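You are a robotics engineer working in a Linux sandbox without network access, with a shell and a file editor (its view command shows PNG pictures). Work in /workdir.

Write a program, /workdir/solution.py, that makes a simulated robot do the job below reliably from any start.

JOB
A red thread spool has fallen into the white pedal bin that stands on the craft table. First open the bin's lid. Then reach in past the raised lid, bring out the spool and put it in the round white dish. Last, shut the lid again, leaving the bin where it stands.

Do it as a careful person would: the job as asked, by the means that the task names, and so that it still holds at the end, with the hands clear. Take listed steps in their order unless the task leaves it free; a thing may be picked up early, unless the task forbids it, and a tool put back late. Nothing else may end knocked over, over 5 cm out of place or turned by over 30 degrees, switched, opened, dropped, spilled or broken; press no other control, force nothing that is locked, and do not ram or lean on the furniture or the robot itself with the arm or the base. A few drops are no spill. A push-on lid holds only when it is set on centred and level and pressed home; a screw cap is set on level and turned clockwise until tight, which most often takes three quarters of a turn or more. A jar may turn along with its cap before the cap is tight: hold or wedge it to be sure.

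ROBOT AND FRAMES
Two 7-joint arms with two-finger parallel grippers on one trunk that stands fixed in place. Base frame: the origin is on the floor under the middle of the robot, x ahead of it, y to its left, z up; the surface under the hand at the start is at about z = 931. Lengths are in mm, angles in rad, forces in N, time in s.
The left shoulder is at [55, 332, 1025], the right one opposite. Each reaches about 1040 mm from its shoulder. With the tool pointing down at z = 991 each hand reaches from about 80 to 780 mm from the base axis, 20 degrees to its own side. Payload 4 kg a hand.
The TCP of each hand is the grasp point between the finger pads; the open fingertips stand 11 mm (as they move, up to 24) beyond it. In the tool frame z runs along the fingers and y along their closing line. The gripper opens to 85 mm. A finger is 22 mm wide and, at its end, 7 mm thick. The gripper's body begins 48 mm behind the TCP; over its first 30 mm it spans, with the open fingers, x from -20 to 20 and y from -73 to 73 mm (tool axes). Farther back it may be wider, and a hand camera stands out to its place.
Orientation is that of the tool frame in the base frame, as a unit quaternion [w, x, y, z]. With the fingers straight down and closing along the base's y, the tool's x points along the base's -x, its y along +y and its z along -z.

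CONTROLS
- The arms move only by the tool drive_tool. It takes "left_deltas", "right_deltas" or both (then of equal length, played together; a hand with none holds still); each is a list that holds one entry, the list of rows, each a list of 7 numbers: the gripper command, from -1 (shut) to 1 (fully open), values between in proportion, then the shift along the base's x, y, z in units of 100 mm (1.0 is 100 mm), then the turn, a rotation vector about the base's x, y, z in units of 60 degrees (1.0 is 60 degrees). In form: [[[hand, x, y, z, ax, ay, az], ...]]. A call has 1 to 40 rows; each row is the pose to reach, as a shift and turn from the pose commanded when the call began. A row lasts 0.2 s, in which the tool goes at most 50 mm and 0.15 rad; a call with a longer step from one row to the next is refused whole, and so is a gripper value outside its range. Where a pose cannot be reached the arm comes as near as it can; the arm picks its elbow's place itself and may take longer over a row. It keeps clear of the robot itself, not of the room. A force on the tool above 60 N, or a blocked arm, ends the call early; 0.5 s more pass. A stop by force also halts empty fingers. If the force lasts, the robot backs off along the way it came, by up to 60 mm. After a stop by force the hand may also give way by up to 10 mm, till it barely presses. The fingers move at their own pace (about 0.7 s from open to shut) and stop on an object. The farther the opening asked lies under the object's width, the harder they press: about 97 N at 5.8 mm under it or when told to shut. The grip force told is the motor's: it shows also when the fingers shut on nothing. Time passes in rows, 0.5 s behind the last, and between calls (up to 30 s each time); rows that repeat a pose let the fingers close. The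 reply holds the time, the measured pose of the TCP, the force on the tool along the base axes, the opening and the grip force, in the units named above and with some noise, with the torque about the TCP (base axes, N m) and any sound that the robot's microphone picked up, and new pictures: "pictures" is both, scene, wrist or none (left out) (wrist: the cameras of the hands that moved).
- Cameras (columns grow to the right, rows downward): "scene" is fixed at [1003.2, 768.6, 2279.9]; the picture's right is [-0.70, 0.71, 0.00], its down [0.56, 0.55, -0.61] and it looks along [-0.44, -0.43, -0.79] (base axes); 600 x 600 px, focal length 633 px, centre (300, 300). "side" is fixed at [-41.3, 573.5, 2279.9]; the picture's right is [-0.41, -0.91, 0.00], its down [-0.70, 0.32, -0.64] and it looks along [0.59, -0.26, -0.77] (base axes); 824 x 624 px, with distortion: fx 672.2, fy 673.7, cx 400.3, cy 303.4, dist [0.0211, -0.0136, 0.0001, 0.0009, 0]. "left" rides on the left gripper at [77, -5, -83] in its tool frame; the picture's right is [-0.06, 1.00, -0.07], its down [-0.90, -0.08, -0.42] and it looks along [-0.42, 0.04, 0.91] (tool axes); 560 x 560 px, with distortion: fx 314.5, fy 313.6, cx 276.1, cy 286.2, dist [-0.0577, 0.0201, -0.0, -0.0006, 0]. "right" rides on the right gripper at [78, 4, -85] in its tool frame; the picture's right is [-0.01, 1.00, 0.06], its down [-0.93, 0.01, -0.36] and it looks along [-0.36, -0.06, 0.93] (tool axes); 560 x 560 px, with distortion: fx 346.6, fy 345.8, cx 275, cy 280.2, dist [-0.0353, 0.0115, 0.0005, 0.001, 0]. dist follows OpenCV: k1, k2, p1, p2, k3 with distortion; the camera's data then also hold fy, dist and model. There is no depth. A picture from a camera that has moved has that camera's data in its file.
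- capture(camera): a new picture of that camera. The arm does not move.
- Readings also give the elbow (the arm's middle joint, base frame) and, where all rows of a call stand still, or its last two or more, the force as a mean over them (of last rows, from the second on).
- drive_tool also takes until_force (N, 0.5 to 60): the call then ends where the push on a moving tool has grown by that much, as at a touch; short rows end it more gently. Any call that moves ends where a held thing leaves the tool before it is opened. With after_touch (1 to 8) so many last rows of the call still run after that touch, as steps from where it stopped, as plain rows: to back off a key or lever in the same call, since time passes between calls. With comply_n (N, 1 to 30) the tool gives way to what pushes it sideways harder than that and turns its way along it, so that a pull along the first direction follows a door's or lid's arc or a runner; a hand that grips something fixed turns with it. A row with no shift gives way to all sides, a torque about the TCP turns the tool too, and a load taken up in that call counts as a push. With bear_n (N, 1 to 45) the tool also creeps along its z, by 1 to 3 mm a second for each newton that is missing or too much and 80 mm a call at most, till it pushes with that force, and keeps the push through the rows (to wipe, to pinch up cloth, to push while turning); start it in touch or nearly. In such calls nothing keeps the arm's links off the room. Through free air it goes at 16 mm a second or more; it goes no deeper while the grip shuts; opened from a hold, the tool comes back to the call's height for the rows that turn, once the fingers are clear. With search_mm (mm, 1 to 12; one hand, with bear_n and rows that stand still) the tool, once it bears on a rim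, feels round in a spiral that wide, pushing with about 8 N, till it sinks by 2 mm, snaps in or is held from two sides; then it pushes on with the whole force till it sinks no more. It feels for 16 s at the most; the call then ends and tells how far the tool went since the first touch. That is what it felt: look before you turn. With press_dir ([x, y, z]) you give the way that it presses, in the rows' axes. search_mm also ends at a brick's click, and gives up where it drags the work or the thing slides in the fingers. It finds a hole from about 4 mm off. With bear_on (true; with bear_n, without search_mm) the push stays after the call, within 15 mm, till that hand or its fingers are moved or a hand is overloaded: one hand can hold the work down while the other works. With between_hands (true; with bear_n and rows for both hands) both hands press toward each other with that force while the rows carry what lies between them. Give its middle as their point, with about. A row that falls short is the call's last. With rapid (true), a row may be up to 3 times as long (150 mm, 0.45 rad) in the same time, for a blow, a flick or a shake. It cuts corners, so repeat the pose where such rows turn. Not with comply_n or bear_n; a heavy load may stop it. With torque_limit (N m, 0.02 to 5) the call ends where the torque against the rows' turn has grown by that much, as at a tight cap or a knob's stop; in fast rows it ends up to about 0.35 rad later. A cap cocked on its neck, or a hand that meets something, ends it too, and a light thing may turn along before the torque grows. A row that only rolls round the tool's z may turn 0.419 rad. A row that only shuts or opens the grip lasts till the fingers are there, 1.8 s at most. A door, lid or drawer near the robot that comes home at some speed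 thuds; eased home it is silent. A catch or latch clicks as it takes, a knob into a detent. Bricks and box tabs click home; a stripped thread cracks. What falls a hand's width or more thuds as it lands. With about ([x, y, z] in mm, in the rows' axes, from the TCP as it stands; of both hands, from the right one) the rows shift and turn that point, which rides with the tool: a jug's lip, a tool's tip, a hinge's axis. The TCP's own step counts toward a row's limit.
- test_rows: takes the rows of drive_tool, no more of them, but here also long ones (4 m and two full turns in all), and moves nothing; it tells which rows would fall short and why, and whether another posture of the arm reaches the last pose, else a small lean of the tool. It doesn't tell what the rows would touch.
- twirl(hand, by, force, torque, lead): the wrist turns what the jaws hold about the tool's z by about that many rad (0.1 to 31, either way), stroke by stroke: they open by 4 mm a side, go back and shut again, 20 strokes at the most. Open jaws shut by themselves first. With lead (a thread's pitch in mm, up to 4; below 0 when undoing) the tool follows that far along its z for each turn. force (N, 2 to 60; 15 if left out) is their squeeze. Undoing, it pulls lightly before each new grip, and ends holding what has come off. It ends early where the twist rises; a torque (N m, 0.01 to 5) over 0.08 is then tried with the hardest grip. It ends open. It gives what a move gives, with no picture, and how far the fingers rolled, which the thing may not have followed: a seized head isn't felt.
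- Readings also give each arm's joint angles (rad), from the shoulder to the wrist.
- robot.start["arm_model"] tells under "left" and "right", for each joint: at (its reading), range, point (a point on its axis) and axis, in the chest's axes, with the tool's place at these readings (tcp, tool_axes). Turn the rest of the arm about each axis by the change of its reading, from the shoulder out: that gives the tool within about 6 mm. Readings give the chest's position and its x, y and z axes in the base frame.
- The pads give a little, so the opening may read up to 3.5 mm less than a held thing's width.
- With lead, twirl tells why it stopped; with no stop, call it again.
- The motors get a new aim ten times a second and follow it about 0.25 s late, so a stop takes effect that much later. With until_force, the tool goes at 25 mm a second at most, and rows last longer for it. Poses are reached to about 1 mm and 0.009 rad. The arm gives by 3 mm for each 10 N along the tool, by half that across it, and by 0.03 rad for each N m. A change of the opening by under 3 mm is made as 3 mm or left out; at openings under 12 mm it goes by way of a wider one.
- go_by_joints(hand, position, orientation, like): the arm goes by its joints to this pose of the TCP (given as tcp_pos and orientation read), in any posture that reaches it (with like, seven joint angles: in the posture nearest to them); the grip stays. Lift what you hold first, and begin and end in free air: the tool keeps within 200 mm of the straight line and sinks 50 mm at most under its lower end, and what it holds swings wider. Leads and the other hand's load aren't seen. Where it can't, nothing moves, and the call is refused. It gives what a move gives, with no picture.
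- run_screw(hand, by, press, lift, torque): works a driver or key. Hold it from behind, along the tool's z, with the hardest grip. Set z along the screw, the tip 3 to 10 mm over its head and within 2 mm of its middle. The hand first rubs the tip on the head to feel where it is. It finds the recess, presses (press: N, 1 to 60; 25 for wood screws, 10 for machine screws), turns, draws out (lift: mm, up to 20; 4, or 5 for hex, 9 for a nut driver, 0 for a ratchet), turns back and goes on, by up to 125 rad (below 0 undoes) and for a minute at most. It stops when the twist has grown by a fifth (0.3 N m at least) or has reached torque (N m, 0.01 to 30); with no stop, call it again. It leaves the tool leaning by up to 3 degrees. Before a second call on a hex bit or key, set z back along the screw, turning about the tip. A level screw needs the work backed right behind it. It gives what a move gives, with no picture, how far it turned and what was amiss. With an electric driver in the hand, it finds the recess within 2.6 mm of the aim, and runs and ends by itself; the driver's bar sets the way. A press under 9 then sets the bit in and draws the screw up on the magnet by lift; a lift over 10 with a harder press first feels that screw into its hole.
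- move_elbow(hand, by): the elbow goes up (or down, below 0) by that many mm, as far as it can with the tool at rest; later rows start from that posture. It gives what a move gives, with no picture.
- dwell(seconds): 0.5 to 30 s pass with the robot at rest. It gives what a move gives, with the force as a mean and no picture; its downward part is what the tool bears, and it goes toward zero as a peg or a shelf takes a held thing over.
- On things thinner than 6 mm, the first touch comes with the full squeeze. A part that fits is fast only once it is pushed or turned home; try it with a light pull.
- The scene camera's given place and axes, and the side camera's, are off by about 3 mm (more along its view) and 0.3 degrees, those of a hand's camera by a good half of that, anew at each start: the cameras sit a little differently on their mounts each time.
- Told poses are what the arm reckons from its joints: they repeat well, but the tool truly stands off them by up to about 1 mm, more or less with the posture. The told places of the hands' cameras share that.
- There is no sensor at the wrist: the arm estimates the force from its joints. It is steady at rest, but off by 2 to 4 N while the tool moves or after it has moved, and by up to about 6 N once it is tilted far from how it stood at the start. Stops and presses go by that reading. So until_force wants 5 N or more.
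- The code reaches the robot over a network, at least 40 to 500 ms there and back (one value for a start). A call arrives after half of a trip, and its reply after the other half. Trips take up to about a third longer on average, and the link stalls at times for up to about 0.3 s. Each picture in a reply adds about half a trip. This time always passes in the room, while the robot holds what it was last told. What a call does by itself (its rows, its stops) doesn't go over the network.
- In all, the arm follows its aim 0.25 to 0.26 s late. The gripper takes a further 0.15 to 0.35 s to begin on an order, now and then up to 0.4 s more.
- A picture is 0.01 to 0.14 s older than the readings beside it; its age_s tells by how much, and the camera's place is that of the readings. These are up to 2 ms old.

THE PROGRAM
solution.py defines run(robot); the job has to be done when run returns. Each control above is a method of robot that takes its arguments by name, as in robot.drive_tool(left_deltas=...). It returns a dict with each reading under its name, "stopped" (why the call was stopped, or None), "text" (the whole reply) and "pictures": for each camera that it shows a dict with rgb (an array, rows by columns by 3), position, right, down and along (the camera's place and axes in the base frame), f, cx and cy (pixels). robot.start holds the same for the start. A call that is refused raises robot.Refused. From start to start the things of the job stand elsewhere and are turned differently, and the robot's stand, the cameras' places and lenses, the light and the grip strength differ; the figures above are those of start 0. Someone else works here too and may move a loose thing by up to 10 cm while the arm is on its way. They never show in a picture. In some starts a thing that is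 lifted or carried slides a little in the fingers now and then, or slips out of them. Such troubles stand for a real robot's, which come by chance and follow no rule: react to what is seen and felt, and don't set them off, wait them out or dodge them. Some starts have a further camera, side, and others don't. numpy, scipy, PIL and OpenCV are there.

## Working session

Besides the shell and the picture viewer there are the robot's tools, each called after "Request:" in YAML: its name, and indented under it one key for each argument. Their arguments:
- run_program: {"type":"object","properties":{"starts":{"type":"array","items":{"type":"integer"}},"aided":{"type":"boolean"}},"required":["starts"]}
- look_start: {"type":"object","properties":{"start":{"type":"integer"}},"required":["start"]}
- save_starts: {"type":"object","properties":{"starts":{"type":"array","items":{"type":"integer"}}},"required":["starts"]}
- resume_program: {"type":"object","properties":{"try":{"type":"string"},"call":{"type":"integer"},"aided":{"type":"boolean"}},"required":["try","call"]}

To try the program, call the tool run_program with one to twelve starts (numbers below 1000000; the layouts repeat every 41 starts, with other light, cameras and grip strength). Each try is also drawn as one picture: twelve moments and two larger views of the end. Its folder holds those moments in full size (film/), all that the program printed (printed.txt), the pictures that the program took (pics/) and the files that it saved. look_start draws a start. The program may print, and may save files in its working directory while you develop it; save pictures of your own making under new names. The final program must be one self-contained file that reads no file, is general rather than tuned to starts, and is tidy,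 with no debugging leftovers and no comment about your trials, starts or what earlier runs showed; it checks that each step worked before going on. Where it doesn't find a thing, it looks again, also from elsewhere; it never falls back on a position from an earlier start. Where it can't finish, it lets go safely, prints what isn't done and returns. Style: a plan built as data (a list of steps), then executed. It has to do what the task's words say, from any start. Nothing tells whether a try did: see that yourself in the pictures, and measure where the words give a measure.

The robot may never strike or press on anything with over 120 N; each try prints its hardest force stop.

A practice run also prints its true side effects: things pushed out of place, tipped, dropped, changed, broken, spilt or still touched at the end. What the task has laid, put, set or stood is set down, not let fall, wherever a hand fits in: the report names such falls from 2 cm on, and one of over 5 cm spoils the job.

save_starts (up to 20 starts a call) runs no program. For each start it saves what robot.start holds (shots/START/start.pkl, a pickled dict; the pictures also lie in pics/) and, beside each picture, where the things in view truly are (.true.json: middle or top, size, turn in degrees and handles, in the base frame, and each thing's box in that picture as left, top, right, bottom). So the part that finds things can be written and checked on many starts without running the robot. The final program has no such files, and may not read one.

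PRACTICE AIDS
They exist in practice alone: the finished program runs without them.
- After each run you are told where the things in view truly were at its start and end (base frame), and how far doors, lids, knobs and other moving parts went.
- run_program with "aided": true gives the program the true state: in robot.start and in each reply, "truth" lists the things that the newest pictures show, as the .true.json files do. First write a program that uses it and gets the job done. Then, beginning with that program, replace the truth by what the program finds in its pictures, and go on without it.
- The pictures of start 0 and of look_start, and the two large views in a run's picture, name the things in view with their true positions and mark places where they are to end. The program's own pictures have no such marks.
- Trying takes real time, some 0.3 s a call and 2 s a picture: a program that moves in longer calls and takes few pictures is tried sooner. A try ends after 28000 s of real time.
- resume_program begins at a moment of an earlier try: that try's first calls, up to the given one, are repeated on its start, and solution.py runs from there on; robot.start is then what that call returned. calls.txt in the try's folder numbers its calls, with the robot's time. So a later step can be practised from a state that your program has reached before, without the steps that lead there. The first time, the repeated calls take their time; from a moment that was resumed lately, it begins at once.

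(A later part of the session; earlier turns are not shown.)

```bash
cd /workdir; cat > tt.py <<'E'
import json,glob,pickle,os,numpy as np
def truth(s):
    T={}
    for f in glob.glob(f'shots/{s}/pics/*.true.json'):
        for t in json.load(open(f))['things']:
            T.setdefault(t['name'],{}).update(t)
            T[t['name']].setdefault('cams',[]).append(os.path.basename(f)[4:-10]+('' if 'box' in t else '?'))
    return T
def start(s): return pickle.load(open(f'shots/{s}/start.pkl','rb'))
def ids(): return sorted(int(x) for x in os.listdir('shots'))
E
python3 - <<'E'
from tt import *
S=start(0)
for k,v in S.items():
    if k!='pictures': print(k,repr(v))
print({k:(v if k!='rgb' else v.shape) for k,v in S['pictures']['left'].items()})
for s in ids():
    T=truth(s);S=start(s)
    print('==',s,list(S['pictures']),S['pictures']['scene']['position'],S['left_tcp_pos'],S['right_tcp_pos'],S['chest position'])
    for n,t in T.items():
        if any(k in n for k in('bin','pedal','dish','spool')):
            print('   ',{k:v for k,v in t.items() if k not in('box','moves','tilt')})
E
```

```text
stopped None
text 'time: 0.0\nleft_tcp_pos: [173.7, 655.4, 1129.4]\nleft_orientation: [0.0, 0.0, 1.0, 0.0]\nleft_ft_force: [0.0, 0.0, 0.0]\nleft_torque: [0.0, 0.0, 0.0]\nleft_width: 85.1\nleft_grip_force: 0.1\nleft_joint angles: [-1.103, 0.068, 0.148, 1.52, -0.01, 1.553, -1.89]\nleft_elbow: [68.8, 359.0, 1444.0]\nright_tcp_pos: [373.4, -335.2, 1129.4]\nright_orientation: [0.0, -0.001, 1.0, 0.0]\nright_ft_force: [0.0, 0.0, 0.0]\nright_torque: [0.0, 0.0, 0.0]\nright_width: 85.1\nright_grip_force: 0.1\nright_joint angles: [2.04, -0.733, 1.047, 1.618, 0.653, 1.874, 2.239]\nright_elbow: [192.9, -574.0, 1341.2]\nchest position: [-0.1, -0.0, 1024.9]\nchest axes: [[1.0, 0.0, 0.0], [0.0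, 1.0, 0.0], [0.0, 0.0, 1.0]]'
time 0.0
left_tcp_pos [173.7, 655.4, 1129.4]
left_orientation [0.0, 0.0, 1.0, 0.0]
left_ft_force [0.0, 0.0, 0.0]
left_torque [0.0, 0.0, 0.0]
left_width 85.1
left_grip_force 0.1
left_joint angles [-1.103, 0.068, 0.148, 1.52, -0.01, 1.553, -1.89]
left_elbow [68.8, 359.0, 1444.0]
right_tcp_pos [373.4, -335.2, 1129.4]
right_orientation [0.0, -0.001, 1.0, 0.0]
right_ft_force [0.0, 0.0, 0.0]
right_torque [0.0, 0.0, 0.0]
right_width 85.1
right_grip_force 0.1
right_joint angles [2.04, -0.733, 1.047, 1.618, 0.653, 1.874, 2.239]
right_elbow [192.9, -574.0, 1341.2]
chest position [-0.1, -0.0, 1024.9]
chest axes [[1.0, 0.0, 0.0], [0.0, 1.0, 0.0], [0.0, 0.0, 1.0]]
arm_model {'left': {'at': [-1.10305, 0.06894, 0.148, 1.52071, -0.01012, 1.55264, -1.89054], 'range': [[-3.05433, 3.05433], [-2.19911, 2.19911], [-3.05433, 3.05433], [0.03491, 2.53073], [-3.05433, 3.05433], [-2.04204, 2.04204], [-3.05433, 3.05433]], 'point': [[60.0, 330.0, -128.4], [55.2, 332.4, 0.0], [56.0, 348.2, 209.9], [68.6, 359.2, 419.7], [140.2, 555.0, 415.9], [173.7, 655.5, 414.0], [173.8, 655.4, 246.5]], 'axis': [[0.0, 0.0, -1.0], [-0.8926, 0.4508, 0.0], [0.031, 0.0615, 0.9976], [-0.9492, 0.3146, 0.0102], [0.3144, 0.9491, -0.0181], [-0.9493, 0.3144, 0.0001], [-0.0001, 0.0, -1.0]], 'slides': [False, False, False, False, False, False, False], 'tcp': [173.8, 655.4, 104.5], 'tool_axes': [[-1.0, 0.0001, 0.0001], [0.0001, 1.0, 0.0], [-0.0001, 0.0, -1.0]]}, 'right': {'at': [2.04012, -0.73304, 1.0472, 1.61827, 0.65258, 1.87448, 2.23838], 'range': [[-3.05433, 3.05433], [-2.19911, 2.19911], [-3.05433, 3.05433], [0.03491, 2.53073], [-3.05433, 3.05433], [-2.04204, 2.04204], [-3.05433, 3.05433]], 'point': [[60.0, -330.0, -128.4], [64.8, -327.6, 0.0], [134.2, -450.2, 156.3], [193.1, -573.6, 316.4],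 [311.3, -414.9, 382.4], [373.5, -335.3, 414.0], [373.4, -335.2, 246.6]], 'axis': [[0.0, 0.0, 1.0], [-0.8919, -0.4523, 0.0], [-0.3027, 0.5968, -0.7431], [-0.737, 0.3478, 0.5795], [-0.5893, -0.7506, -0.299], [-0.7866, 0.6175, 0.0001], [0.0001, 0.0, 1.0]], 'slides': [False, False, False, False, False, False, False], 'tcp': [373.4, -335.2, 104.5], 'tool_axes': [[-1.0, -0.002, 0.0001], [-0.002, 1.0, 0.0], [-0.0001, 0.0, -1.0]]}}
{'position': array([  97.6,  650.1, 1211.6]), 'right': array([0.0589, 0.9959, 0.0693]), 'down': array([ 0.9046, -0.0827,  0.4181]), 'along': array([ 0.4221,  0.038 , -0.9057]), 'f': 314.5, 'cx': 276.1, 'cy': 286.2, 'fy': 313.6, 'dist': array([-0.0577,  0.0201, -0.    , -0.0006,  0.    ]), 'model': 'radial', 'age_s': 0.026, 'rgb': (560, 560, 3)}
== 0 ['scene', 'right', 'left', 'side'] [1003.2  768.6 2279.9] [173.7, 655.4, 1129.4] [373.4, -335.2, 1129.4] [-0.1, -0.0, 1024.9]
    {'name': 'pedal bin lid', 'centre': [526.0, 542.0, 1329.0], 'handles': [[447.0, 411.0, 1316.0]], 'axis': [-0.86, 0.51, 0.0], 'pivot': [599.0, 664.0, 1313.0], 'now': -0.0, 'shut_open': [0.0, 94.0], 'cams': ['side', 'scene', 'right?', 'left?']}
    {'name': 'white sorting dish', 'centre': [932.0, 132.0, 950.0], 'size': [112.0, 109.0, 35.0], 'yaw': -119.0, 'foot_top_z': [932.0, 967.0], 'cams': ['side', 'scene', 'right?', 'left?']}
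    {'name': 'pedal bin', 'centre': [527.0, 543.0, 1120.0], 'size': [281.0, 281.0, 378.0], 'yaw': -31.0, 'foot_top_z': [931.0, 1309.0], 'cams': ['side', 'scene', 'right?', 'left']}
    {'name': 'pedal', 'centre': [440.0, 399.0, 973.0], 'handles': [[438.0, 396.0, 979.0]], 'axis': [0.86, -0.51, 0.0], 'pivot': [581.0, 635.0, 970.0], 'now': 0.0, 'shut_open': [0.0, 6.0], 'cams': ['side', 'scene?', 'right?', 'left']}
== 1 ['scene', 'right', 'left', 'side'] [1006.7  490.  2100.3] [373.8, 335.9, 1129.6] [373.5, -335.6, 1128.9] [0.1, 0.0, 1024.9]
    {'name': 'pedal bin lid', 'centre': [624.0, 270.0, 1217.0], 'handles': [[505.0, 181.0, 1205.0]], 'axis': [-0.6, 0.8, 0.0], 'pivot': [735.0, 353.0, 1203.0], 'now': -0.0, 'shut_open': [0.0, 94.0], 'cams': ['side', 'scene', 'right?', 'left?']}
    {'name': 'white sorting dish', 'centre': [945.0, 64.0, 866.0], 'size': [115.0, 112.0, 36.0], 'yaw': -95.0, 'foot_top_z': [848.0, 884.0], 'cams': ['side', 'scene', 'right', 'left?']}
    {'name': 'pedal', 'centre': [493.0, 173.0, 886.0], 'handles': [[491.0, 171.0, 892.0]], 'axis': [0.6, -0.8, 0.0], 'pivot': [709.0, 333.0, 883.0], 'now': 0.0, 'shut_open': [0.0, 6.0], 'cams': ['side', 'scene?', 'right?', 'left']}
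    {'name': 'pedal bin', 'centre': [625.0, 271.0, 1023.0], 'size': [275.0, 275.0, 352.0], 'yaw': -53.0, 'foot_top_z': [847.0, 1199.0], 'cams': ['side', 'scene', 'right', 'left']}
== 2 ['scene', 'right', 'left', 'side'] [ 980.6  619.6 2166.9] [373.9, 335.5, 1128.8] [373.4, -335.4, 1129.2] [0.0, -0.1, 1024.8]
    {'name': 'pedal bin lid', 'centre': [602.0, 436.0, 1234.0], 'handles': [[580.0, 301.0, 1222.0]], 'axis': [-0.99, 0.16, 0.0], 'pivot': [623.0, 561.0, 1220.0], 'now': -0.0, 'shut_open': [0.0, 94.0], 'cams': ['side', 'scene', 'right?', 'left?']}
    {'name': 'white sorting dish', 'centre': [863.0, 218.0, 891.0], 'size': [101.0, 98.0, 31.0], 'yaw': 19.0, 'foot_top_z': [875.0, 906.0], 'cams': ['side', 'scene', 'right?', 'left']}
    {'name': 'pedal', 'centre': [577.0, 288.0, 912.0], 'handles': [[577.0, 285.0, 917.0]], 'axis': [0.99, -0.16, 0.0], 'pivot': [618.0, 531.0, 909.0], 'now': -0.0, 'shut_open': [0.0, 6.0], 'cams': ['side', 'scene', 'right?', 'left']}
    {'name': 'pedal bin', 'centre': [602.0, 437.0, 1045.0], 'size': [252.0, 252.0, 342.0], 'yaw': -9.0, 'foot_top_z': [874.0, 1216.0], 'cams': ['side', 'scene', 'right?', 'left']}
== 3 ['scene', 'right', 'left', 'side'] [1160.3 -281.6 2071.7] [374.1, 335.6, 1129.2] [373.2, -335.3, 1129.2] [-0.0, -0.3, 1025.0]
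    {'name': 'pedal bin lid', 'centre': [654.0, -133.0, 1155.0], 'handles': [[541.0, -210.0, 1143.0]], 'axis': [-0.57, 0.82, 0.0], 'pivot': [758.0, -62.0, 1141.0], 'now': -0.0, 'shut_open': [0.0, 94.0], 'cams': ['side', 'scene', 'right', 'left?']}
    {'name': 'white sorting dish', 'centre': [746.0, -447.0, 814.0], 'size': [99.0, 96.0, 31.0], 'yaw': 8.0, 'foot_top_z': [798.0, 829.0], 'cams': ['side', 'scene', 'right', 'left?']}
    {'name': 'pedal', 'centre': [531.0, -218.0, 835.0], 'handles': [[528.0, -220.0, 840.0]], 'axis': [0.57, -0.82, 0.0], 'pivot': [733.0, -79.0, 832.0], 'now': 0.0, 'shut_open': [0.0, 6.0], 'cams': ['side?', 'scene', 'right', 'left?']}
    {'name': 'pedal bin', 'centre': [654.0, -133.0, 967.0], 'size': [250.0, 250.0, 340.0], 'yaw': -56.0, 'foot_top_z': [797.0, 1137.0], 'cams': ['side', 'scene', 'right', 'left']}
== 4 ['scene', 'right', 'left', 'side'] [ 926.2  696.5 2054. ] [373.6, 335.7, 1129.4] [373.5, -335.1, 1129.3] [0.2, 0.0, 1024.9]
    {'name': 'pedal bin lid', 'centre': [667.0, 104.0, 1338.0], 'handles': [[596.0, -12.0, 1325.0]], 'axis': [-0.85, 0.52, 0.0], 'pivot': [733.0, 212.0, 1323.0], 'now': -0.0, 'shut_open': [0.0, 94.0], 'cams': ['side', 'scene', 'right?', 'left?']}
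    {'name': 'white sorting dish', 'centre': [915.0, -142.0, 983.0], 'size': [113.0, 110.0, 35.0], 'yaw': -22.0, 'foot_top_z': [965.0, 1001.0], 'cams': ['side', 'scene', 'right?', 'left?']}
    {'name': 'pedal bin', 'centre': [667.0, 105.0, 1142.0], 'size': [250.0, 250.0, 356.0], 'yaw': -31.0, 'foot_top_z': [964.0, 1319.0], 'cams': ['side', 'scene', 'right', 'left']}
    {'name': 'pedal', 'centre': [589.0, -23.0, 1004.0], 'handles': [[588.0, -26.0, 1009.0]], 'axis': [0.85, -0.52, 0.0], 'pivot': [717.0, 187.0, 1001.0], 'now': -0.0, 'shut_open': [0.0, 6.0], 'cams': ['side', 'scene?', 'right', 'left?']}
== 5 ['scene', 'right', 'left', 'side'] [1287.5  477.7 1736. ] [374.2, 335.2, 1129.4] [373.4, -335.2, 1129.3] [-0.1, -0.0, 1024.8]
    {'name': 'pedal bin lid', 'centre': [601.0, 301.0, 1096.0], 'handles': [[513.0, 207.0, 1085.0]], 'axis': [-0.73, 0.68, 0.0], 'pivot': [683.0, 388.0, 1084.0], 'now': -0.0, 'shut_open': [0.0, 94.0], 'cams': ['side', 'scene', 'right?', 'left']}
    {'name': 'white sorting dish', 'centre': [888.0, 149.0, 799.0], 'size': [105.0, 102.0, 33.0], 'yaw': -41.0, 'foot_top_z': [783.0, 815.0], 'cams': ['side', 'scene', 'right?', 'left?']}
    {'name': 'pedal bin', 'centre': [602.0, 301.0, 931.0], 'size': [236.0, 236.0, 299.0], 'yaw': -43.0, 'foot_top_z': [781.0, 1080.0], 'cams': ['side', 'scene', 'right?', 'left']}
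    {'name': 'pedal', 'centre': [505.0, 198.0, 815.0], 'handles': [[503.0, 196.0, 819.0]], 'axis': [0.73, -0.68, 0.0], 'pivot': [663.0, 367.0, 813.0], 'now': -0.0, 'shut_open': [0.0, 6.0], 'cams': ['side?', 'scene?', 'right?', 'left']}
== 6 ['scene', 'right', 'left', 'side'] [ 710.5  642.  2021.4] [374.4, 334.7, 1129.6] [373.3, -335.4, 1129.3] [0.2, -0.1, 1024.8]
    {'name': 'pedal bin lid', 'centre': [615.0, 311.0, 1162.0], 'handles': [[547.0, 202.0, 1150.0]], 'axis': [-0.85, 0.53, 0.0], 'pivot': [678.0, 412.0, 1148.0], 'now': -0.0, 'shut_open': [0.0, 94.0], 'cams': ['side', 'scene', 'right?', 'left?']}
    {'name': 'white sorting dish', 'centre': [906.0, 95.0, 829.0], 'size': [106.0, 104.0, 33.0], 'yaw': -96.0, 'foot_top_z': [812.0, 845.0], 'cams': ['side', 'scene', 'right?', 'left']}
    {'name': 'pedal bin', 'centre': [615.0, 312.0, 977.0], 'size': [236.0, 236.0, 333.0], 'yaw': -32.0, 'foot_top_z': [811.0, 1144.0], 'cams': ['side', 'scene', 'right?', 'left']}
    {'name': 'pedal', 'centre': [540.0, 192.0, 849.0], 'handles': [[539.0, 189.0, 853.0]], 'axis': [0.85, -0.53, 0.0], 'pivot': [663.0, 388.0, 846.0], 'now': -0.0, 'shut_open': [0.0, 6.0], 'cams': ['side', 'scene?', 'right?', 'left']}
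== 7 ['scene', 'right', 'left', 'side'] [ 778.9  653.9 2108.5] [374.1, 335.1, 1129.4] [373.6, -335.4, 1129.0] [0.1, 0.0, 1024.7]
    {'name': 'pedal bin lid', 'centre': [620.0, 324.0, 1234.0], 'handles': [[582.0, 196.0, 1222.0]], 'axis': [-0.96, 0.28, 0.0], 'pivot': [656.0, 444.0, 1220.0], 'now': -0.0, 'shut_open': [0.0, 94.0], 'cams': ['side', 'scene', 'right?', 'left?']}
    {'name': 'white sorting dish', 'centre': [861.0, 150.0, 889.0], 'size': [103.0, 100.0, 32.0], 'yaw': 148.0, 'foot_top_z': [873.0, 905.0], 'cams': ['side', 'scene', 'right?', 'left?']}
    {'name': 'pedal bin', 'centre': [621.0, 325.0, 1044.0], 'size': [247.0, 247.0, 345.0], 'yaw': -17.0, 'foot_top_z': [871.0, 1216.0], 'cams': ['side', 'scene', 'right?', 'left']}
    {'name': 'pedal', 'centre': [579.0, 183.0, 910.0], 'handles': [[578.0, 180.0, 915.0]], 'axis': [0.96, -0.28, 0.0], 'pivot': [647.0, 415.0, 907.0], 'now': -0.0, 'shut_open': [0.0, 6.0], 'cams': ['side', 'scene?', 'right?', 'left']}
== 8 ['scene', 'right', 'left', 'side'] [ 788.9  898.6 1852.8] [373.7, 335.3, 1128.9] [373.5, -335.1, 1129.2] [-0.1, -0.1, 1024.6]
    {'name': 'pedal bin lid', 'centre': [598.0, 364.0, 1227.0], 'handles': [[525.0, 252.0, 1214.0]], 'axis': [-0.84, 0.55, 0.0], 'pivot': [665.0, 467.0, 1212.0], 'now': -0.0, 'shut_open': [0.0, 94.0], 'cams': ['side', 'scene', 'right?', 'left?']}
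    {'name': 'white sorting dish', 'centre': [843.0, 150.0, 874.0], 'size': [98.0, 96.0, 31.0], 'yaw': -93.0, 'foot_top_z': [859.0, 890.0], 'cams': ['side', 'scene', 'right?', 'left']}
    {'name': 'pedal', 'centre': [518.0, 241.0, 897.0], 'handles': [[516.0, 239.0, 902.0]], 'axis': [0.84, -0.55, 0.0], 'pivot': [649.0, 442.0, 894.0], 'now': 0.0, 'shut_open': [0.0, 6.0], 'cams': ['side', 'scene?', 'right?', 'left']}
    {'name': 'pedal bin', 'centre': [598.0, 364.0, 1033.0], 'size': [245.0, 245.0, 351.0], 'yaw': -33.0, 'foot_top_z': [858.0, 1208.0], 'cams': ['side', 'scene', 'right?', 'left']}
== 9 ['scene', 'right', 'left', 'side'] [ 945.4 -650.4 2068.3] [373.8, 335.4, 1129.1] [373.6, -335.5, 1129.3] [0.0, -0.0, 1024.6]
    {'name': 'pedal bin lid', 'centre': [666.0, -236.0, 1102.0], 'handles': [[541.0, -230.0, 1091.0]], 'axis': [0.05, 1.0, 0.0], 'pivot': [782.0, -241.0, 1090.0], 'now': -0.0, 'shut_open': [0.0, 94.0], 'cams': ['side', 'scene', 'right?', 'left?']}
    {'name': 'white sorting dish', 'centre': [707.0, -560.0, 805.0], 'size': [99.0, 97.0, 31.0], 'yaw': 104.0, 'foot_top_z': [789.0, 820.0], 'cams': ['side', 'scene', 'right', 'left?']}
    {'name': 'pedal', 'centre': [529.0, -230.0, 822.0], 'handles': [[526.0, -230.0, 826.0]], 'axis': [-0.05, -1.0, 0.0], 'pivot': [754.0, -240.0, 819.0], 'now': -0.0, 'shut_open': [0.0, 6.0], 'cams': ['side?', 'scene', 'right', 'left?']}
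    {'name': 'pedal bin', 'centre': [667.0, -236.0, 937.0], 'size': [230.0, 230.0, 298.0], 'yaw': -93.0, 'foot_top_z': [788.0, 1086.0], 'cams': ['side', 'scene', 'right', 'left?']}
== 10 ['scene', 'right', 'left', 'side'] [1329.9  120.7 2063.4] [374.1, 335.5, 1129.2] [374.1, -335.0, 1129.4] [0.1, -0.0, 1024.8]
    {'name': 'pedal bin lid', 'centre': [607.0, 326.0, 1233.0], 'handles': [[550.0, 201.0, 1221.0]], 'axis': [-0.91, 0.42, 0.0], 'pivot': [661.0, 442.0, 1219.0], 'now': -0.0, 'shut_open': [0.0, 94.0], 'cams': ['side', 'scene', 'right?', 'left?']}
    {'name': 'white sorting dish', 'centre': [907.0, 119.0, 891.0], 'size': [115.0, 113.0, 36.0], 'yaw': -115.0, 'foot_top_z': [873.0, 909.0], 'cams': ['side', 'scene', 'right?', 'left?']}
    {'name': 'pedal bin', 'centre': [608.0, 327.0, 1043.0], 'size': [253.0, 253.0, 343.0], 'yaw': -25.0, 'foot_top_z': [872.0, 1215.0], 'cams': ['side', 'scene', 'right?', 'left']}
    {'name': 'pedal', 'centre': [545.0, 189.0, 911.0], 'handles': [[543.0, 186.0, 916.0]], 'axis': [0.91, -0.42, 0.0], 'pivot': [648.0, 414.0, 908.0], 'now': -0.0, 'shut_open': [0.0, 6.0], 'cams': ['side', 'scene', 'right?', 'left']}
== 11 ['scene', 'right', 'left', 'side'] [ 885.  -813.3 1905.1] [373.8, 335.3, 1129.4] [373.4, -335.5, 1129.2] [-0.0, 0.1, 1024.8]
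    {'name': 'pedal bin lid', 'centre': [589.0, 357.0, 1319.0], 'handles': [[543.0, 225.0, 1306.0]], 'axis': [-0.94, 0.33, 0.0], 'pivot': [632.0, 480.0, 1304.0], 'now': -0.0, 'shut_open': [0.0, 94.0], 'cams': ['side', 'scene', 'right?', 'left?']}
    {'name': 'white sorting dish', 'centre': [837.0, 182.0, 960.0], 'size': [124.0, 121.0, 38.0], 'yaw': 173.0, 'foot_top_z': [941.0, 980.0], 'cams': ['side', 'scene', 'right?', 'left']}
    {'name': 'pedal bin', 'centre': [590.0, 359.0, 1120.0], 'size': [258.0, 258.0, 360.0], 'yaw': -19.0, 'foot_top_z': [940.0, 1300.0], 'cams': ['side', 'scene', 'right?', 'left']}
    {'name': 'pedal', 'centre': [539.0, 212.0, 980.0], 'handles': [[538.0, 209.0, 986.0]], 'axis': [0.94, -0.33, 0.0], 'pivot': [622.0, 451.0, 977.0], 'now': -0.0, 'shut_open': [0.0, 6.0], 'cams': ['side', 'scene', 'right?', 'left']}
< truncated lines 84-95 >
..._open': [0.0, 94.0], 'cams': ['side', 'scene', 'right?', 'left?']}
    {'name': 'white sorting dish', 'centre': [771.0, -545.0, 801.0], 'size': [102.0, 99.0, 32.0], 'yaw': -148.0, 'foot_top_z': [786.0, 817.0], 'cams': ['side', 'scene', 'right', 'left?']}
    {'name': 'pedal', 'centre': [557.0, -265.0, 819.0], 'handles': [[554.0, -265.0, 824.0]], 'axis': [0.22, -0.97, 0.0], 'pivot': [776.0, -214.0, 817.0], 'now': -0.0, 'shut_open': [0.0, 6.0], 'cams': ['side', 'scene?', 'right', 'left?']}
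    {'name': 'pedal bin', 'centre': [691.0, -234.0, 939.0], 'size': [229.0, 229.0, 309.0], 'yaw': -77.0, 'foot_top_z': [784.0, 1093.0], 'cams': ['side', 'scene', 'right', 'left']}
== 15 ['scene', 'right', 'left', 'side'] [ 688.8  654.4 2082.9] [373.7, 335.6, 1129.3] [373.3, -335.2, 1129.2] [-0.1, 0.0, 1024.8]
    {'name': 'pedal bin lid', 'centre': [559.0, 374.0, 1156.0], 'handles': [[479.0, 258.0, 1145.0]], 'axis': [-0.82, 0.57, 0.0], 'pivot': [632.0, 482.0, 1143.0], 'now': -0.0, 'shut_open': [0.0, 94.0], 'cams': ['side', 'scene', 'right?', 'left']}
    {'name': 'white sorting dish', 'centre': [886.0, 253.0, 828.0], 'size': [103.0, 101.0, 32.0], 'yaw': 39.0, 'foot_top_z': [812.0, 844.0], 'cams': ['side', 'scene', 'right?', 'left?']}
    {'name': 'pedal bin', 'centre': [559.0, 375.0, 975.0], 'size': [259.0, 259.0, 328.0], 'yaw': -34.0, 'foot_top_z': [810.0, 1139.0], 'cams': ['side', 'scene', 'right?', 'left']}
    {'name': 'pedal', 'centre': [471.0, 246.0, 848.0], 'handles': [[469.0, 244.0, 852.0]], 'axis': [0.82, -0.57, 0.0], 'pivot': [615.0, 456.0, 845.0], 'now': 0.0, 'shut_open': [0.0, 6.0], 'cams': ['side', 'scene?', 'right?', 'left']}
== 16 ['scene', 'right', 'left', 'side'] [-169.9  834.5 2082.4] [174.2, 656.1, 1130.0] [373.9, -335.5, 1129.9] [0.1, 0.1, 1024.7]
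    {'name': 'pedal bin lid', 'centre': [380.0, 656.0, 1332.0], 'handles': [[323.0, 523.0, 1319.0]], 'axis': [-0.92, 0.39, 0.0], 'pivot': [433.0, 780.0, 1317.0], 'now': -0.0, 'shut_open': [0.0, 94.0], 'cams': ['side', 'scene', 'right?', 'left?']}
    {'name': 'white sorting dish', 'centre': [832.0, 361.0, 956.0], 'size': [110.0, 107.0, 34.0], 'yaw': -80.0, 'foot_top_z': [939.0, 973.0], 'cams': ['side', 'scene', 'right?', 'left?']}
    {'name': 'pedal bin', 'centre': [380.0, 657.0, 1125.0], 'size': [267.0, 267.0, 375.0], 'yaw': -23.0, 'foot_top_z': [938.0, 1312.0], 'cams': ['side', 'scene', 'right?', 'left']}
    {'name': 'pedal', 'centre': [317.0, 510.0, 980.0], 'handles': [[316.0, 507.0, 985.0]], 'axis': [0.92, -0.39, 0.0], 'pivot': [420.0, 751.0, 977.0], 'now': -0.0, 'shut_open': [0.0, 6.0], 'cams': ['side?', 'scene', 'right?', 'left']}
== 17 ['scene', 'right', 'left', 'side'] [ 700.   938.4 1906.7] [373.4, 335.5, 1129.3] [373.5, -335.2, 1129.3] [-0.2, 0.1, 1025.0]
    {'name': 'pedal bin lid', 'centre': [603.0, 409.0, 1260.0], 'handles': [[539.0, 298.0, 1247.0]], 'axis': [-0.86, 0.5, 0.0], 'pivot': [663.0, 511.0, 1245.0], 'now': -0.0, 'shut_open': [0.0, 94.0], 'cams': ['side', 'scene', 'right?', 'left?']}
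    {'name': 'white sorting dish', 'centre': [899.0, 223.0, 893.0], 'size': [100.0, 97.0, 31.0], 'yaw': 63.0, 'foot_top_z': [878.0, 909.0], 'cams': ['side', 'scene', 'right?', 'left']}
    {'name': 'pedal', 'centre': [532.0, 287.0, 918.0], 'handles': [[531.0, 285.0, 923.0]], 'axis': [0.86, -0.5, 0.0], 'pivot': [649.0, 487.0, 914.0], 'now': -0.0, 'shut_open': [0.0, 6.0], 'cams': ['side', 'scene?', 'right?', 'left']}
    {'name': 'pedal bin', 'centre': [604.0, 409.0, 1059.0], 'size': [236.0, 236.0, 364.0], 'yaw': -30.0, 'foot_top_z': [876.0, 1241.0], 'cams': ['side', 'scene', 'right?', 'left']}
== 18 ['scene', 'right', 'left', 'side'] [ 953.3 -642.8 2129.4] [374.2, 335.3, 1129.5] [373.5, -335.4, 1129.5] [-0.1, 0.2, 1024.6]
    {'name': 'pedal bin lid', 'centre': [711.0, -112.0, 1222.0], 'handles': [[597.0, -184.0, 1209.0]], 'axis': [-0.54, 0.84, 0.0], 'pivot': [817.0, -45.0, 1207.0], 'now': -0.0, 'shut_open': [0.0, 94.0], 'cams': ['side', 'scene', 'right?', 'left?']}
    {'name': 'white sorting dish', 'centre': [844.0, -397.0, 873.0], 'size': [103.0, 101.0, 32.0], 'yaw': -133.0, 'foot_top_z': [857.0, 889.0], 'cams': ['side', 'scene', 'right', 'left?']}
    {'name': 'pedal', 'centre': [586.0, -191.0, 895.0], 'handles': [[583.0, -193.0, 900.0]], 'axis': [0.54, -0.84, 0.0], 'pivot': [792.0, -61.0, 892.0], 'now': 0.0, 'shut_open': [0.0, 6.0], 'cams': ['side', 'scene', 'right', 'left?']}
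    {'name': 'pedal bin', 'centre': [712.0, -112.0, 1029.0], 'size': [248.0, 248.0, 348.0], 'yaw': -58.0, 'foot_top_z': [855.0, 1203.0], 'cams': ['side', 'scene', 'right', 'left']}
== 19 ['scene', 'right', 'left', 'side'] [ 648.8  687.9 2151.8] [373.8, 335.3, 1129.1] [373.5, -335.3, 1129.7] [0.1, 0.0, 1025.0]
    {'name': 'pedal bin lid', 'centre': [633.0, 281.0, 1313.0], 'handles': [[537.0, 190.0, 1301.0]], 'axis': [-0.69, 0.73, 0.0], 'pivot': [723.0, 366.0, 1299.0], 'now': -0.0, 'shut_open': [0.0, 94.0], 'cams': ['side', 'scene', 'right?', 'left?']}
    {'name': 'white sorting dish', 'centre': [1001.0, -109.0, 971.0], 'size': [124.0, 121.0, 39.0], 'yaw': -15.0, 'foot_top_z': [951.0, 991.0], 'cams': ['side', 'scene', 'right?', 'left']}
    {'name': 'pedal', 'centre': [528.0, 182.0, 989.0], 'handles': [[525.0, 180.0, 994.0]], 'axis': [0.69, -0.73, 0.0], 'pivot': [701.0, 346.0, 986.0], 'now': -0.0, 'shut_open': [0.0, 6.0], 'cams': ['side', 'scene?', 'right?', 'left']}
    {'name': 'pedal bin', 'centre': [634.0, 282.0, 1122.0], 'size': [244.0, 244.0, 345.0], 'yaw': -47.0, 'foot_top_z': [950.0, 1295.0], 'cams': ['side', 'scene', 'right?', 'left']}
== 20 ['scene', 'right', 'left', 'side'] [ 856.1  792.3 2236. ] [174.3, 655.7, 1129.6] [373.4, -335.2, 1129.4] [0.2, -0.0, 1024.9]
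    {'name': 'pedal bin lid', 'centre': [560.0, 486.0, 1324.0], 'handles': [[455.0, 379.0, 1311.0]], 'axis': [-0.72, 0.7, 0.0], 'pivot': [656.0, 585.0, 1308.0], 'now': -0.0, 'shut_open': [0.0, 94.0], 'cams': ['side', 'scene', 'right?', 'left?']}
    {'name': 'white sorting dish', 'centre': [813.0, 266.0, 948.0], 'size': [109.0, 106.0, 34.0], 'yaw': 46.0, 'foot_top_z': [931.0, 965.0], 'cams': ['side', 'scene', 'right?', 'left?']}
    {'name': 'pedal', 'centre': [445.0, 369.0, 972.0], 'handles': [[443.0, 366.0, 978.0]], 'axis': [0.72, -0.7, 0.0], 'pivot': [633.0, 561.0, 969.0], 'now': 0.0, 'shut_open': [0.0, 6.0], 'cams': ['side', 'scene?', 'right?', 'left']}
    {'name': 'pedal bin', 'centre': [560.0, 487.0, 1117.0], 'size': [275.0, 275.0, 374.0], 'yaw': -44.0, 'foot_top_z': [930.0, 1304.0], 'cams': ['side', 'scene', 'right?', 'left']}
== 21 ['scene', 'right', 'left', 'side'] [ 521.2  886.5 2331.3] [174.2, 656.2, 1129.5] [373.4, -335.3, 1129.3] [-0.1, -0.0, 1024.9]
    {'name': 'pedal bin lid', 'centre': [517.0, 510.0, 1378.0], 'handles': [[484.0, 374.0, 1365.0]], 'axis': [-0.97, 0.24, 0.0], 'pivot': [547.0, 635.0, 1362.0], 'now': -0.0, 'shut_open': [0.0, 94.0], 'cams': ['side', 'scene', 'right?', 'left?']}
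    {'name': 'white sorting dish', 'centre': [902.0, 181.0, 990.0], 'size': [110.0, 108.0, 34.0], 'yaw': 18.0, 'foot_top_z': [973.0, 1008.0], 'cams': ['side', 'scene', 'right?', 'left?']}
    {'name': 'pedal bin', 'centre': [517.0, 511.0, 1165.0], 'size': [257.0, 257.0, 387.0], 'yaw': -14.0, 'foot_top_z': [971.0, 1358.0], 'cams': ['side', 'scene', 'right?', 'left']}
    {'name': 'pedal', 'centre': [481.0, 361.0, 1015.0], 'handles': [[480.0, 358.0, 1021.0]], 'axis': [0.97, -0.24, 0.0], 'pivot': [540.0, 605.0, 1012.0], 'now': -0.0, 'shut_open': [0.0, 6.0], 'cams': ['side', 'scene?', 'right?', 'left?']}
== 22 ['scene', 'right', 'left', 'side'] [1308.7 -177.6 2274.5] [373.9, 335.6, 1129.2] [373.8, -334.7, 1129.5] [-0.1, -0.0, 1024.9]
    {'name': 'pedal bin lid', 'centre': [698.0, -200.0, 1302.0], 'handles': [[561.0, -185.0, 1289.0]], 'axis': [0.11, 0.99, 0.0], 'pivot': [825.0, -214.0, 1287.0], 'now': -0.0, 'shut_open': [0.0, 94.0], 'cams': ['side', 'scene', 'right?', 'left?']}
    {'name': 'white sorting dish', 'centre': [704.0, -761.0, 925.0], 'size': [108.0, 105.0, 34.0], 'yaw': -105.0, 'foot_top_z': [907.0, 943.0], 'cams': ['side', 'scene', 'right', 'left?']}
    {'name': 'pedal', 'centre': [548.0, -183.0, 949.0], 'handles': [[545.0, -183.0, 954.0]], 'axis': [-0.11, -0.99, 0.0], 'pivot': [794.0, -211.0, 946.0], 'now': 0.0, 'shut_open': [0.0, 6.0], 'cams': ['side', 'scene?', 'right', 'left?']}
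    {'name': 'pedal bin', 'centre': [699.0, -200.0, 1094.0], 'size': [253.0, 253.0, 376.0], 'yaw': -96.0, 'foot_top_z': [906.0, 1282.0], 'cams': ['side', 'scene', 'right', 'left']}
== 23 ['scene', 'right', 'left', 'side'] [ 709.1  842.9 1947.7] [374.0, 336.5, 1129.6] [373.5, -335.6, 1129.4] [-0.1, -0.0, 1024.6]
    {'name': 'pedal bin lid', 'centre': [564.0, 371.0, 1197.0], 'handles': [[454.0, 272.0, 1185.0]], 'axis': [-0.67, 0.74, 0.0], 'pivot': [667.0, 463.0, 1184.0], 'now': -0.0, 'shut_open': [0.0, 94.0], 'cams': ['side', 'scene', 'right?', 'left?']}
    {'name': 'white sorting dish', 'centre': [893.0, 165.0, 871.0], 'size': [113.0, 110.0, 35.0], 'yaw': -177.0, 'foot_top_z': [854.0, 889.0], 'cams': ['side', 'scene', 'right?', 'left?']}
    {'name': 'pedal', 'centre': [443.0, 263.0, 889.0], 'handles': [[441.0, 260.0, 894.0]], 'axis': [0.67, -0.74, 0.0], 'pivot': [642.0, 441.0, 886.0], 'now': -0.0, 'shut_open': [0.0, 6.0], 'cams': ['side', 'scene?', 'right?', 'left']}
    {'name': 'pedal bin', 'centre': [565.0, 372.0, 1016.0], 'size': [273.0, 273.0, 328.0], 'yaw': -48.0, 'foot_top_z': [852.0, 1180.0], 'cams': ['side', 'scene', 'right?', 'left']}
== 24 ['scene', 'right', 'left', 'side'] [ 656.8 1164.2 2050.8] [173.9, 655.6, 1129.3] [373.4, -335.7, 1129.2] [0.1, 0.2, 1024.7]
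    {'name': 'pedal bin lid', 'centre': [525.0, 640.0, 1363.0], 'handles': [[435.0, 519.0, 1350.0]], 'axis': [-0.8, 0.6, 0.0], 'pivot': [608.0, 752.0, 1347.0], 'now': -0.0, 'shut_open': [0.0, 94.0], 'cams': ['side', 'scene', 'right?', 'left?']}
    {'name': 'white sorting dish', 'centre': [917.0, 242.0, 991.0], 'size': [111.0, 109.0, 35.0], 'yaw': 158.0, 'foot_top_z': [973.0, 1008.0], 'cams': ['side', 'scene', 'right?', 'left?']}
    {'name': 'pedal', 'centre': [427.0, 508.0, 1014.0], 'handles': [[425.0, 505.0, 1019.0]], 'axis': [0.8, -0.6, 0.0], 'pivot': [588.0, 725.0, 1011.0], 'now': -0.0, 'shut_open': [0.0, 6.0], 'cams': ['side?', 'scene?', 'right?', 'left']}
    {'name': 'pedal bin', 'centre': [526.0, 641.0, 1157.0], 'size': [277.0, 277.0, 371.0], 'yaw': -37.0, 'foot_top_z': [972.0, 1343.0], 'cams': ['side', 'scene', 'right?', 'left']}
== 25 ['scene', 'right', 'left', 'side'] [1025.6 1032.9 2013.1] [373.6, 336.0, 1128.9] [373.7, -336.1, 1129.6] [-0.1, -0.1, 1024.9]
    {'name': 'pedal bin lid', 'centre': [679.0, 313.0, 1090.0], 'handles': [[594.0, 205.0, 1079.0]], 'axis': [-0.79, 0.62, 0.0], 'pivot': [757.0, 412.0, 1077.0], 'now': -0.0, 'shut_open': [0.0, 94.0], 'cams': ['side', 'scene', 'right?', 'left']}
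    {'name': 'white sorting dish', 'centre': [934.0, 82.0, 788.0], 'size': [101.0, 98.0, 31.0], 'yaw': -143.0, 'foot_top_z': [772.0, 803.0], 'cams': ['side', 'scene', 'right?', 'left']}
    {'name': 'pedal', 'centre': [586.0, 195.0, 805.0], 'handles': [[584.0, 193.0, 809.0]], 'axis': [0.79, -0.62, 0.0], 'pivot': [738.0, 388.0, 802.0], 'now': 0.0, 'shut_open': [0.0, 6.0], 'cams': ['side', 'scene?', 'right?', 'left']}
    {'name': 'pedal bin', 'centre': [679.0, 313.0, 922.0], 'size': [251.0, 251.0, 303.0], 'yaw': -38.0, 'foot_top_z': [771.0, 1074.0], 'cams': ['side', 'scene', 'right?', 'left']}
== 26 ['scene', 'right', 'left', 'side'] [-143.4  456.5 2347.6] [163.8, 655.4, 1129.4] [373.2, -335.7, 1129.7] [-0.1, 0.0, 1024.8]
    {'name': 'pedal bin lid', 'centre': [531.0, 562.0, 1396.0], 'handles': [[455.0, 451.0, 1383.0]], 'axis': [-0.83, 0.56, 0.0], 'pivot': [602.0, 666.0, 1381.0], 'now': -0.0, 'shut_open': [0.0, 94.0], 'cams': ['side', 'scene', 'right?', 'left?']}
    {'name': 'white sorting dish', 'centre': [930.0, 149.0, 1029.0], 'size': [128.0, 124.0, 40.0], 'yaw': -140.0, 'foot_top_z': [1009.0, 1050.0], 'cams': ['side', 'scene', 'right?', 'left?']}
    {'name': 'pedal', 'centre': [447.0, 440.0, 1049.0], 'handles': [[446.0, 437.0, 1054.0]], 'axis': [0.83, -0.56, 0.0], 'pivot': [585.0, 641.0, 1046.0], 'now': -0.0, 'shut_open': [0.0, 6.0], 'cams': ['side', 'scene', 'right?', 'left?']}
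    {'name': 'pedal bin', 'centre': [532.0, 563.0, 1192.0], 'size': [249.0, 249.0, 369.0], 'yaw': -34.0, 'foot_top_z': [1007.0, 1376.0], 'cams': ['side', 'scene', 'right?', 'left']}
== 27 ['scene', 'right', 'left', 'side'] [ 954.2  630.1 1906.8] [373.8, 336.0, 1129.4] [373.4, -335.7, 1129.2] [-0.0, -0.1, 1024.6]
    {'name': 'pedal bin lid', 'centre': [635.0, 333.0, 1086.0], 'handles': [[557.0, 235.0, 1076.0]], 'axis': [-0.78, 0.62, 0.0], 'pivot': [708.0, 424.0, 1074.0], 'now': -0.0, 'shut_open': [0.0, 94.0], 'cams': ['side', 'scene', 'right?', 'left']}
    {'name': 'white sorting dish', 'centre': [897.0, 203.0, 793.0], 'size': [100.0, 97.0, 31.0], 'yaw': 141.0, 'foot_top_z': [777.0, 808.0], 'cams': ['side', 'scene', 'right', 'left?']}
    {'name': 'pedal', 'centre': [550.0, 225.0, 809.0], 'handles': [[548.0, 223.0, 814.0]], 'axis': [0.78, -0.62, 0.0], 'pivot': [691.0, 402.0, 807.0], 'now': -0.0, 'shut_open': [0.0, 6.0], 'cams': ['side', 'scene?', 'right?', 'left']}
    {'name': 'pedal bin', 'centre': [636.0, 334.0, 924.0], 'size': [231.0, 231.0, 295.0], 'yaw': -38.0, 'foot_top_z': [776.0, 1071.0], 'cams': ['side', 'scene', 'right?', 'left']}
== 28 ['scene', 'right', 'left', 'side'] [1055.2  580.5 2006.7] [373.6, 335.9, 1129.4] [373.8, -335.4, 1128.7] [-0.2, 0.1, 1024.9]
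    {'name': 'pedal bin lid', 'centre': [606.0, 444.0, 1122.0], 'handles': [[524.0, 352.0, 1111.0]], 'axis': [-0.74, 0.67, 0.0], 'pivot': [683.0, 529.0, 1109.0], 'now': -0.0, 'shut_open': [0.0, 94.0], 'cams': ['side', 'scene', 'right?', 'left']}
    {'name': 'white sorting dish', 'centre': [911.0, 238.0, 796.0], 'size': [96.0, 94.0, 30.0], 'yaw': 112.0, 'foot_top_z': [782.0, 811.0], 'cams': ['side', 'scene', 'right?', 'left']}
    {'name': 'pedal', 'centre': [516.0, 343.0, 817.0], 'handles': [[514.0, 341.0, 822.0]], 'axis': [0.74, -0.67, 0.0], 'pivot': [664.0, 508.0, 814.0], 'now': -0.0, 'shut_open': [0.0, 6.0], 'cams': ['side', 'scene?', 'right?', 'left']}
    {'name': 'pedal bin', 'centre': [607.0, 444.0, 943.0], 'size': [227.0, 227.0, 325.0], 'yaw': -42.0, 'foot_top_z': [780.0, 1105.0], 'cams': ['side', 'scene', 'right?', 'left']}
== 29 ['scene', 'right', 'left', 'side'] [1136.8  559.6 2013.4] [173.6, 655.6, 1129.4] [373.1, -335.6, 1129.1] [0.0, -0.2, 1024.7]
    {'name': 'pedal bin lid', 'centre': [557.0, 414.0, 1114.0], 'handles': [[511.0, 288.0, 1103.0]], 'axis': [-0.94, 0.34, 0.0], 'pivot': [600.0, 531.0, 1102.0], 'now': -0.0, 'shut_open': [0.0, 94.0], 'cams': ['side', 'scene', 'right?', 'left?']}
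    {'name': 'white sorting dish', 'centre': [851.0, 257.0, 800.0], 'size': [99.0, 97.0, 31.0], 'yaw': 49.0, 'foot_top_z': [785.0, 815.0], 'cams': ['side', 'scene', 'right?', 'left?']}
```

```bash
cd /workdir; python3 - <<'E'
from tt import *
import cv2
for s in ids():
    T=truth(s);S=start(s)
    b=T['pedal bin'];l=T['pedal bin lid'];d=T['white sorting dish'];p=T['pedal']
    c=np.array(b['centre'][:2]);h=np.array(l['handles'][0]);pv=np.array(l['pivot'])
    R=b['size'][0]/2;H=b['size'][2]
    f=h[:2]-c
    ph=np.array(p['handles'][0])
    print(s,len(S['pictures']),'c',c,'R',R,'H',H,'z',b['foot_top_z'],'front %.0f'%np.degrees(np.arctan2(f[1],f[0])),'h %.3f %.3f'%(np.linalg.norm(f)/R,(h[2]-b['foot_top_z'][0])/H),'pv %.3f %.3f'%(np.linalg.norm(pv[:2]-c)/R,(pv[2]-b['foot_top_z'][0])/H),'ped %.3f %.3f'%(np.linalg.norm(ph[:2]-c)/R,(ph[2]-b['foot_top_z'][0])/H),'dish',d['centre'],d['size'][0],'now',l['now'],[x for x in d['cams'] if 's' == x[0]],[x for x in l['cams'] if 's' == x[0]],np.round(S['left_tcp_pos'][:2]),np.round(S['right_tcp_pos'][:2]))
for cam in ('scene','side'):
  for k in range(0,30,12):
    ims=[]
    for s in range(k,k+12):
        if s<30 and cam in start(s)['pictures']:
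            im=start(s)['pictures'][cam]['rgb'][:,:,::-1].copy(); im=cv2.resize(im,(500,500),interpolation=cv2.INTER_AREA)
        else: im=np.zeros((500,500,3),np.uint8)
        cv2.putText(im,str(s),(5,25),0,0.8,(0,255,255),2);ims.append(im)
    cv2.imwrite(f'pics/m_{cam}{k}.png',np.vstack([np.hstack(ims[i:i+4]) for i in (0,4,8)]))
E
```

```text
0 4 c [527. 543.] R 140.5 H 378.0 z [931.0, 1309.0] front -121 h 1.099 1.019 pv 1.002 1.011 ped 1.223 0.127 dish [932.0, 132.0, 950.0] 112.0 now -0.0 ['side', 'scene'] ['side', 'scene'] [174. 655.] [ 373. -335.]
1 4 c [625. 271.] R 137.5 H 352.0 z [847.0, 1199.0] front -143 h 1.091 1.017 pv 0.998 1.011 ped 1.216 0.128 dish [945.0, 64.0, 866.0] 115.0 now -0.0 ['side', 'scene'] ['side', 'scene'] [374. 336.] [ 374. -336.]
2 4 c [602. 437.] R 126.0 H 342.0 z [874.0, 1216.0] front -99 h 1.093 1.018 pv 0.998 1.012 ped 1.223 0.126 dish [863.0, 218.0, 891.0] 101.0 now -0.0 ['side', 'scene'] ['side', 'scene'] [374. 336.] [ 373. -335.]
3 4 c [ 654. -133.] R 125.0 H 340.0 z [797.0, 1137.0] front -146 h 1.094 1.018 pv 1.007 1.012 ped 1.225 0.126 dish [746.0, -447.0, 814.0] 99.0 now -0.0 ['side', 'scene'] ['side', 'scene'] [374. 336.] [ 373. -335.]
4 4 c [667. 105.] R 125.0 H 356.0 z [964.0, 1319.0] front -121 h 1.095 1.014 pv 1.006 1.008 ped 1.224 0.126 dish [915.0, -142.0, 983.0] 113.0 now -0.0 ['side', 'scene'] ['side', 'scene'] [374. 336.] [ 374. -335.]
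5 4 c [602. 301.] R 118.0 H 299.0 z [781.0, 1080.0] front -133 h 1.097 1.017 pv 1.007 1.013 ped 1.223 0.127 dish [888.0, 149.0, 799.0] 105.0 now -0.0 ['side', 'scene'] ['side', 'scene'] [374. 335.] [ 373. -335.]
6 4 c [615. 312.] R 118.0 H 333.0 z [811.0, 1144.0] front -122 h 1.096 1.018 pv 1.002 1.012 ped 1.225 0.126 dish [906.0, 95.0, 829.0] 106.0 now -0.0 ['side', 'scene'] ['side', 'scene'] [374. 335.] [ 373. -335.]
7 4 c [621. 325.] R 123.5 H 345.0 z [871.0, 1216.0] front -107 h 1.091 1.017 pv 1.004 1.012 ped 1.225 0.128 dish [861.0, 150.0, 889.0] 103.0 now -0.0 ['side', 'scene'] ['side', 'scene'] [374. 335.] [ 374. -335.]
8 4 c [598. 364.] R 122.5 H 351.0 z [858.0, 1208.0] front -123 h 1.091 1.014 pv 1.003 1.009 ped 1.220 0.125 dish [843.0, 150.0, 874.0] 98.0 now -0.0 ['side', 'scene'] ['side', 'scene'] [374. 335.] [ 374. -335.]
9 4 c [ 667. -236.] R 115.0 H 298.0 z [788.0, 1086.0] front 177 h 1.097 1.017 pv 1.001 1.013 ped 1.227 0.128 dish [707.0, -560.0, 805.0] 99.0 now -0.0 ['side', 'scene'] ['side', 'scene'] [374. 335.] [ 374. -336.]
10 4 c [608. 327.] R 126.5 H 343.0 z [872.0, 1215.0] front -115 h 1.097 1.017 pv 1.001 1.012 ped 1.227 0.128 dish [907.0, 119.0, 891.0] 115.0 now -0.0 ['side', 'scene'] ['side', 'scene'] [374. 336.] [ 374. -335.]
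11 4 c [590. 359.] R 129.0 H 360.0 z [940.0, 1300.0] front -109 h 1.101 1.017 pv 0.993 1.011 ped 1.231 0.128 dish [837.0, 182.0, 960.0] 124.0 now -0.0 ['side', 'scene'] ['side', 'scene'] [374. 335.] [ 373. -336.]
12 4 c [626. 298.] R 111.5 H 320.0 z [810.0, 1131.0] front -108 h 1.101 1.019 pv 0.996 1.012 ped 1.234 0.128 dish [907.0, 34.0, 827.0] 100.0 now -0.0 ['side', 'scene'] ['side', 'scene'] [374. 335.] [ 373. -335.]
13 4 c [438. 693.] R 130.5 H 363.0 z [997.0, 1359.0] front -132 h 1.091 1.017 pv 0.998 1.011 ped 1.226 0.127 dish [752.0, 497.0, 1017.0] 118.0 now -0.0 ['side', 'scene'] ['side', 'scene'] [174. 656.] [ 374. -335.]
14 4 c [ 691. -234.] R 114.5 H 309.0 z [784.0, 1093.0] front -167 h 1.102 1.019 pv 1.004 1.013 ped 1.227 0.129 dish [771.0, -545.0, 801.0] 102.0 now -0.0 ['side', 'scene'] ['side', 'scene'] [374. 335.] [ 374. -335.]
15 4 c [559. 375.] R 129.5 H 328.0 z [810.0, 1139.0] front -124 h 1.094 1.021 pv 1.000 1.015 ped 1.227 0.128 dish [886.0, 253.0, 828.0] 103.0 now -0.0 ['side', 'scene'] ['side', 'scene'] [374. 336.] [ 373. -335.]
16 4 c [380. 657.] R 133.5 H 375.0 z [938.0, 1312.0] front -113 h 1.091 1.016 pv 1.003 1.011 ped 1.222 0.125 dish [832.0, 361.0, 956.0] 110.0 now -0.0 ['side', 'scene'] ['side', 'scene'] [174. 656.] [ 374. -336.]
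17 4 c [604. 409.] R 118.0 H 364.0 z [876.0, 1241.0] front -120 h 1.090 1.019 pv 0.999 1.014 ped 1.219 0.129 dish [899.0, 223.0, 893.0] 100.0 now -0.0 ['side', 'scene'] ['side', 'scene'] [373. 336.] [ 374. -335.]
18 4 c [ 712. -112.] R 124.0 H 348.0 z [855.0, 1203.0] front -148 h 1.094 1.017 pv 1.004 1.011 ped 1.228 0.129 dish [844.0, -397.0, 873.0] 103.0 now -0.0 ['side', 'scene'] ['side', 'scene'] [374. 335.] [ 374. -335.]
19 4 c [634. 282.] R 122.0 H 345.0 z [950.0, 1295.0] front -137 h 1.096 1.017 pv 1.003 1.012 ped 1.224 0.128 dish [1001.0, -109.0, 971.0] 124.0 now -0.0 ['side', 'scene'] ['side', 'scene'] [374. 335.] [ 374. -335.]
20 4 c [560. 487.] R 137.5 H 374.0 z [930.0, 1304.0] front -134 h 1.095 1.019 pv 0.998 1.011 ped 1.224 0.128 dish [813.0, 266.0, 948.0] 109.0 now -0.0 ['side', 'scene'] ['side', 'scene'] [174. 656.] [ 373. -335.]
21 4 c [517. 511.] R 128.5 H 387.0 z [971.0, 1358.0] front -104 h 1.097 1.018 pv 0.993 1.010 ped 1.225 0.129 dish [902.0, 181.0, 990.0] 110.0 now -0.0 ['side', 'scene'] ['side', 'scene'] [174. 656.] [ 373. -335.]
22 4 c [ 699. -200.] R 126.5 H 376.0 z [906.0, 1282.0] front 174 h 1.097 1.019 pv 1.002 1.013 ped 1.225 0.128 dish [704.0, -761.0, 925.0] 108.0 now -0.0 ['side', 'scene'] ['side', 'scene'] [374. 336.] [ 374. -335.]
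23 4 c [565. 372.] R 136.5 H 328.0 z [852.0, 1180.0] front -138 h 1.095 1.015 pv 1.001 1.012 ped 1.224 0.128 dish [893.0, 165.0, 871.0] 113.0 now -0.0 ['side', 'scene'] ['side', 'scene'] [374. 336.] [ 374. -336.]
24 4 c [526. 641.] R 138.5 H 371.0 z [972.0, 1343.0] front -127 h 1.099 1.019 pv 0.996 1.011 ped 1.223 0.127 dish [917.0, 242.0, 991.0] 111.0 now -0.0 ['side', 'scene'] ['side', 'scene'] [174. 656.] [ 373. -336.]
25 4 c [679. 313.] R 125.5 H 303.0 z [771.0, 1074.0] front -128 h 1.095 1.017 pv 1.004 1.010 ped 1.220 0.125 dish [934.0, 82.0, 788.0] 101.0 now -0.0 ['side', 'scene'] ['side', 'scene'] [374. 336.] [ 374. -336.]
26 4 c [532. 563.] R 124.5 H 369.0 z [1007.0, 1376.0] front -125 h 1.092 1.019 pv 1.000 1.014 ped 1.225 0.127 dish [930.0, 149.0, 1029.0] 128.0 now -0.0 ['side', 'scene'] ['side', 'scene'] [164. 655.] [ 373. -336.]
27 4 c [636. 334.] R 115.5 H 295.0 z [776.0, 1071.0] front -129 h 1.097 1.017 pv 0.998 1.010 ped 1.226 0.129 dish [897.0, 203.0, 793.0] 100.0 now -0.0 ['side', 'scene'] ['side', 'scene'] [374. 336.] [ 373. -336.]
28 4 c [607. 444.] R 113.5 H 325.0 z [780.0, 1105.0] front -132 h 1.092 1.018 pv 1.005 1.012 ped 1.223 0.129 dish [911.0, 238.0, 796.0] 96.0 now -0.0 ['side', 'scene'] ['side', 'scene'] [374. 336.] [ 374. -335.]Traceback (most recent call last):
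  File "<stdin>", line 5, in <module>
KeyError: 'pedal bin'
```

View /workdir/pics/m_scene0.png

```text
The path /workdir/pics/m_scene0.png does not exist. Please provide a valid path.
```

View /workdir/pics/m_scene12.png

```text
The path /workdir/pics/m_scene12.png does not exist. Please provide a valid path.
```

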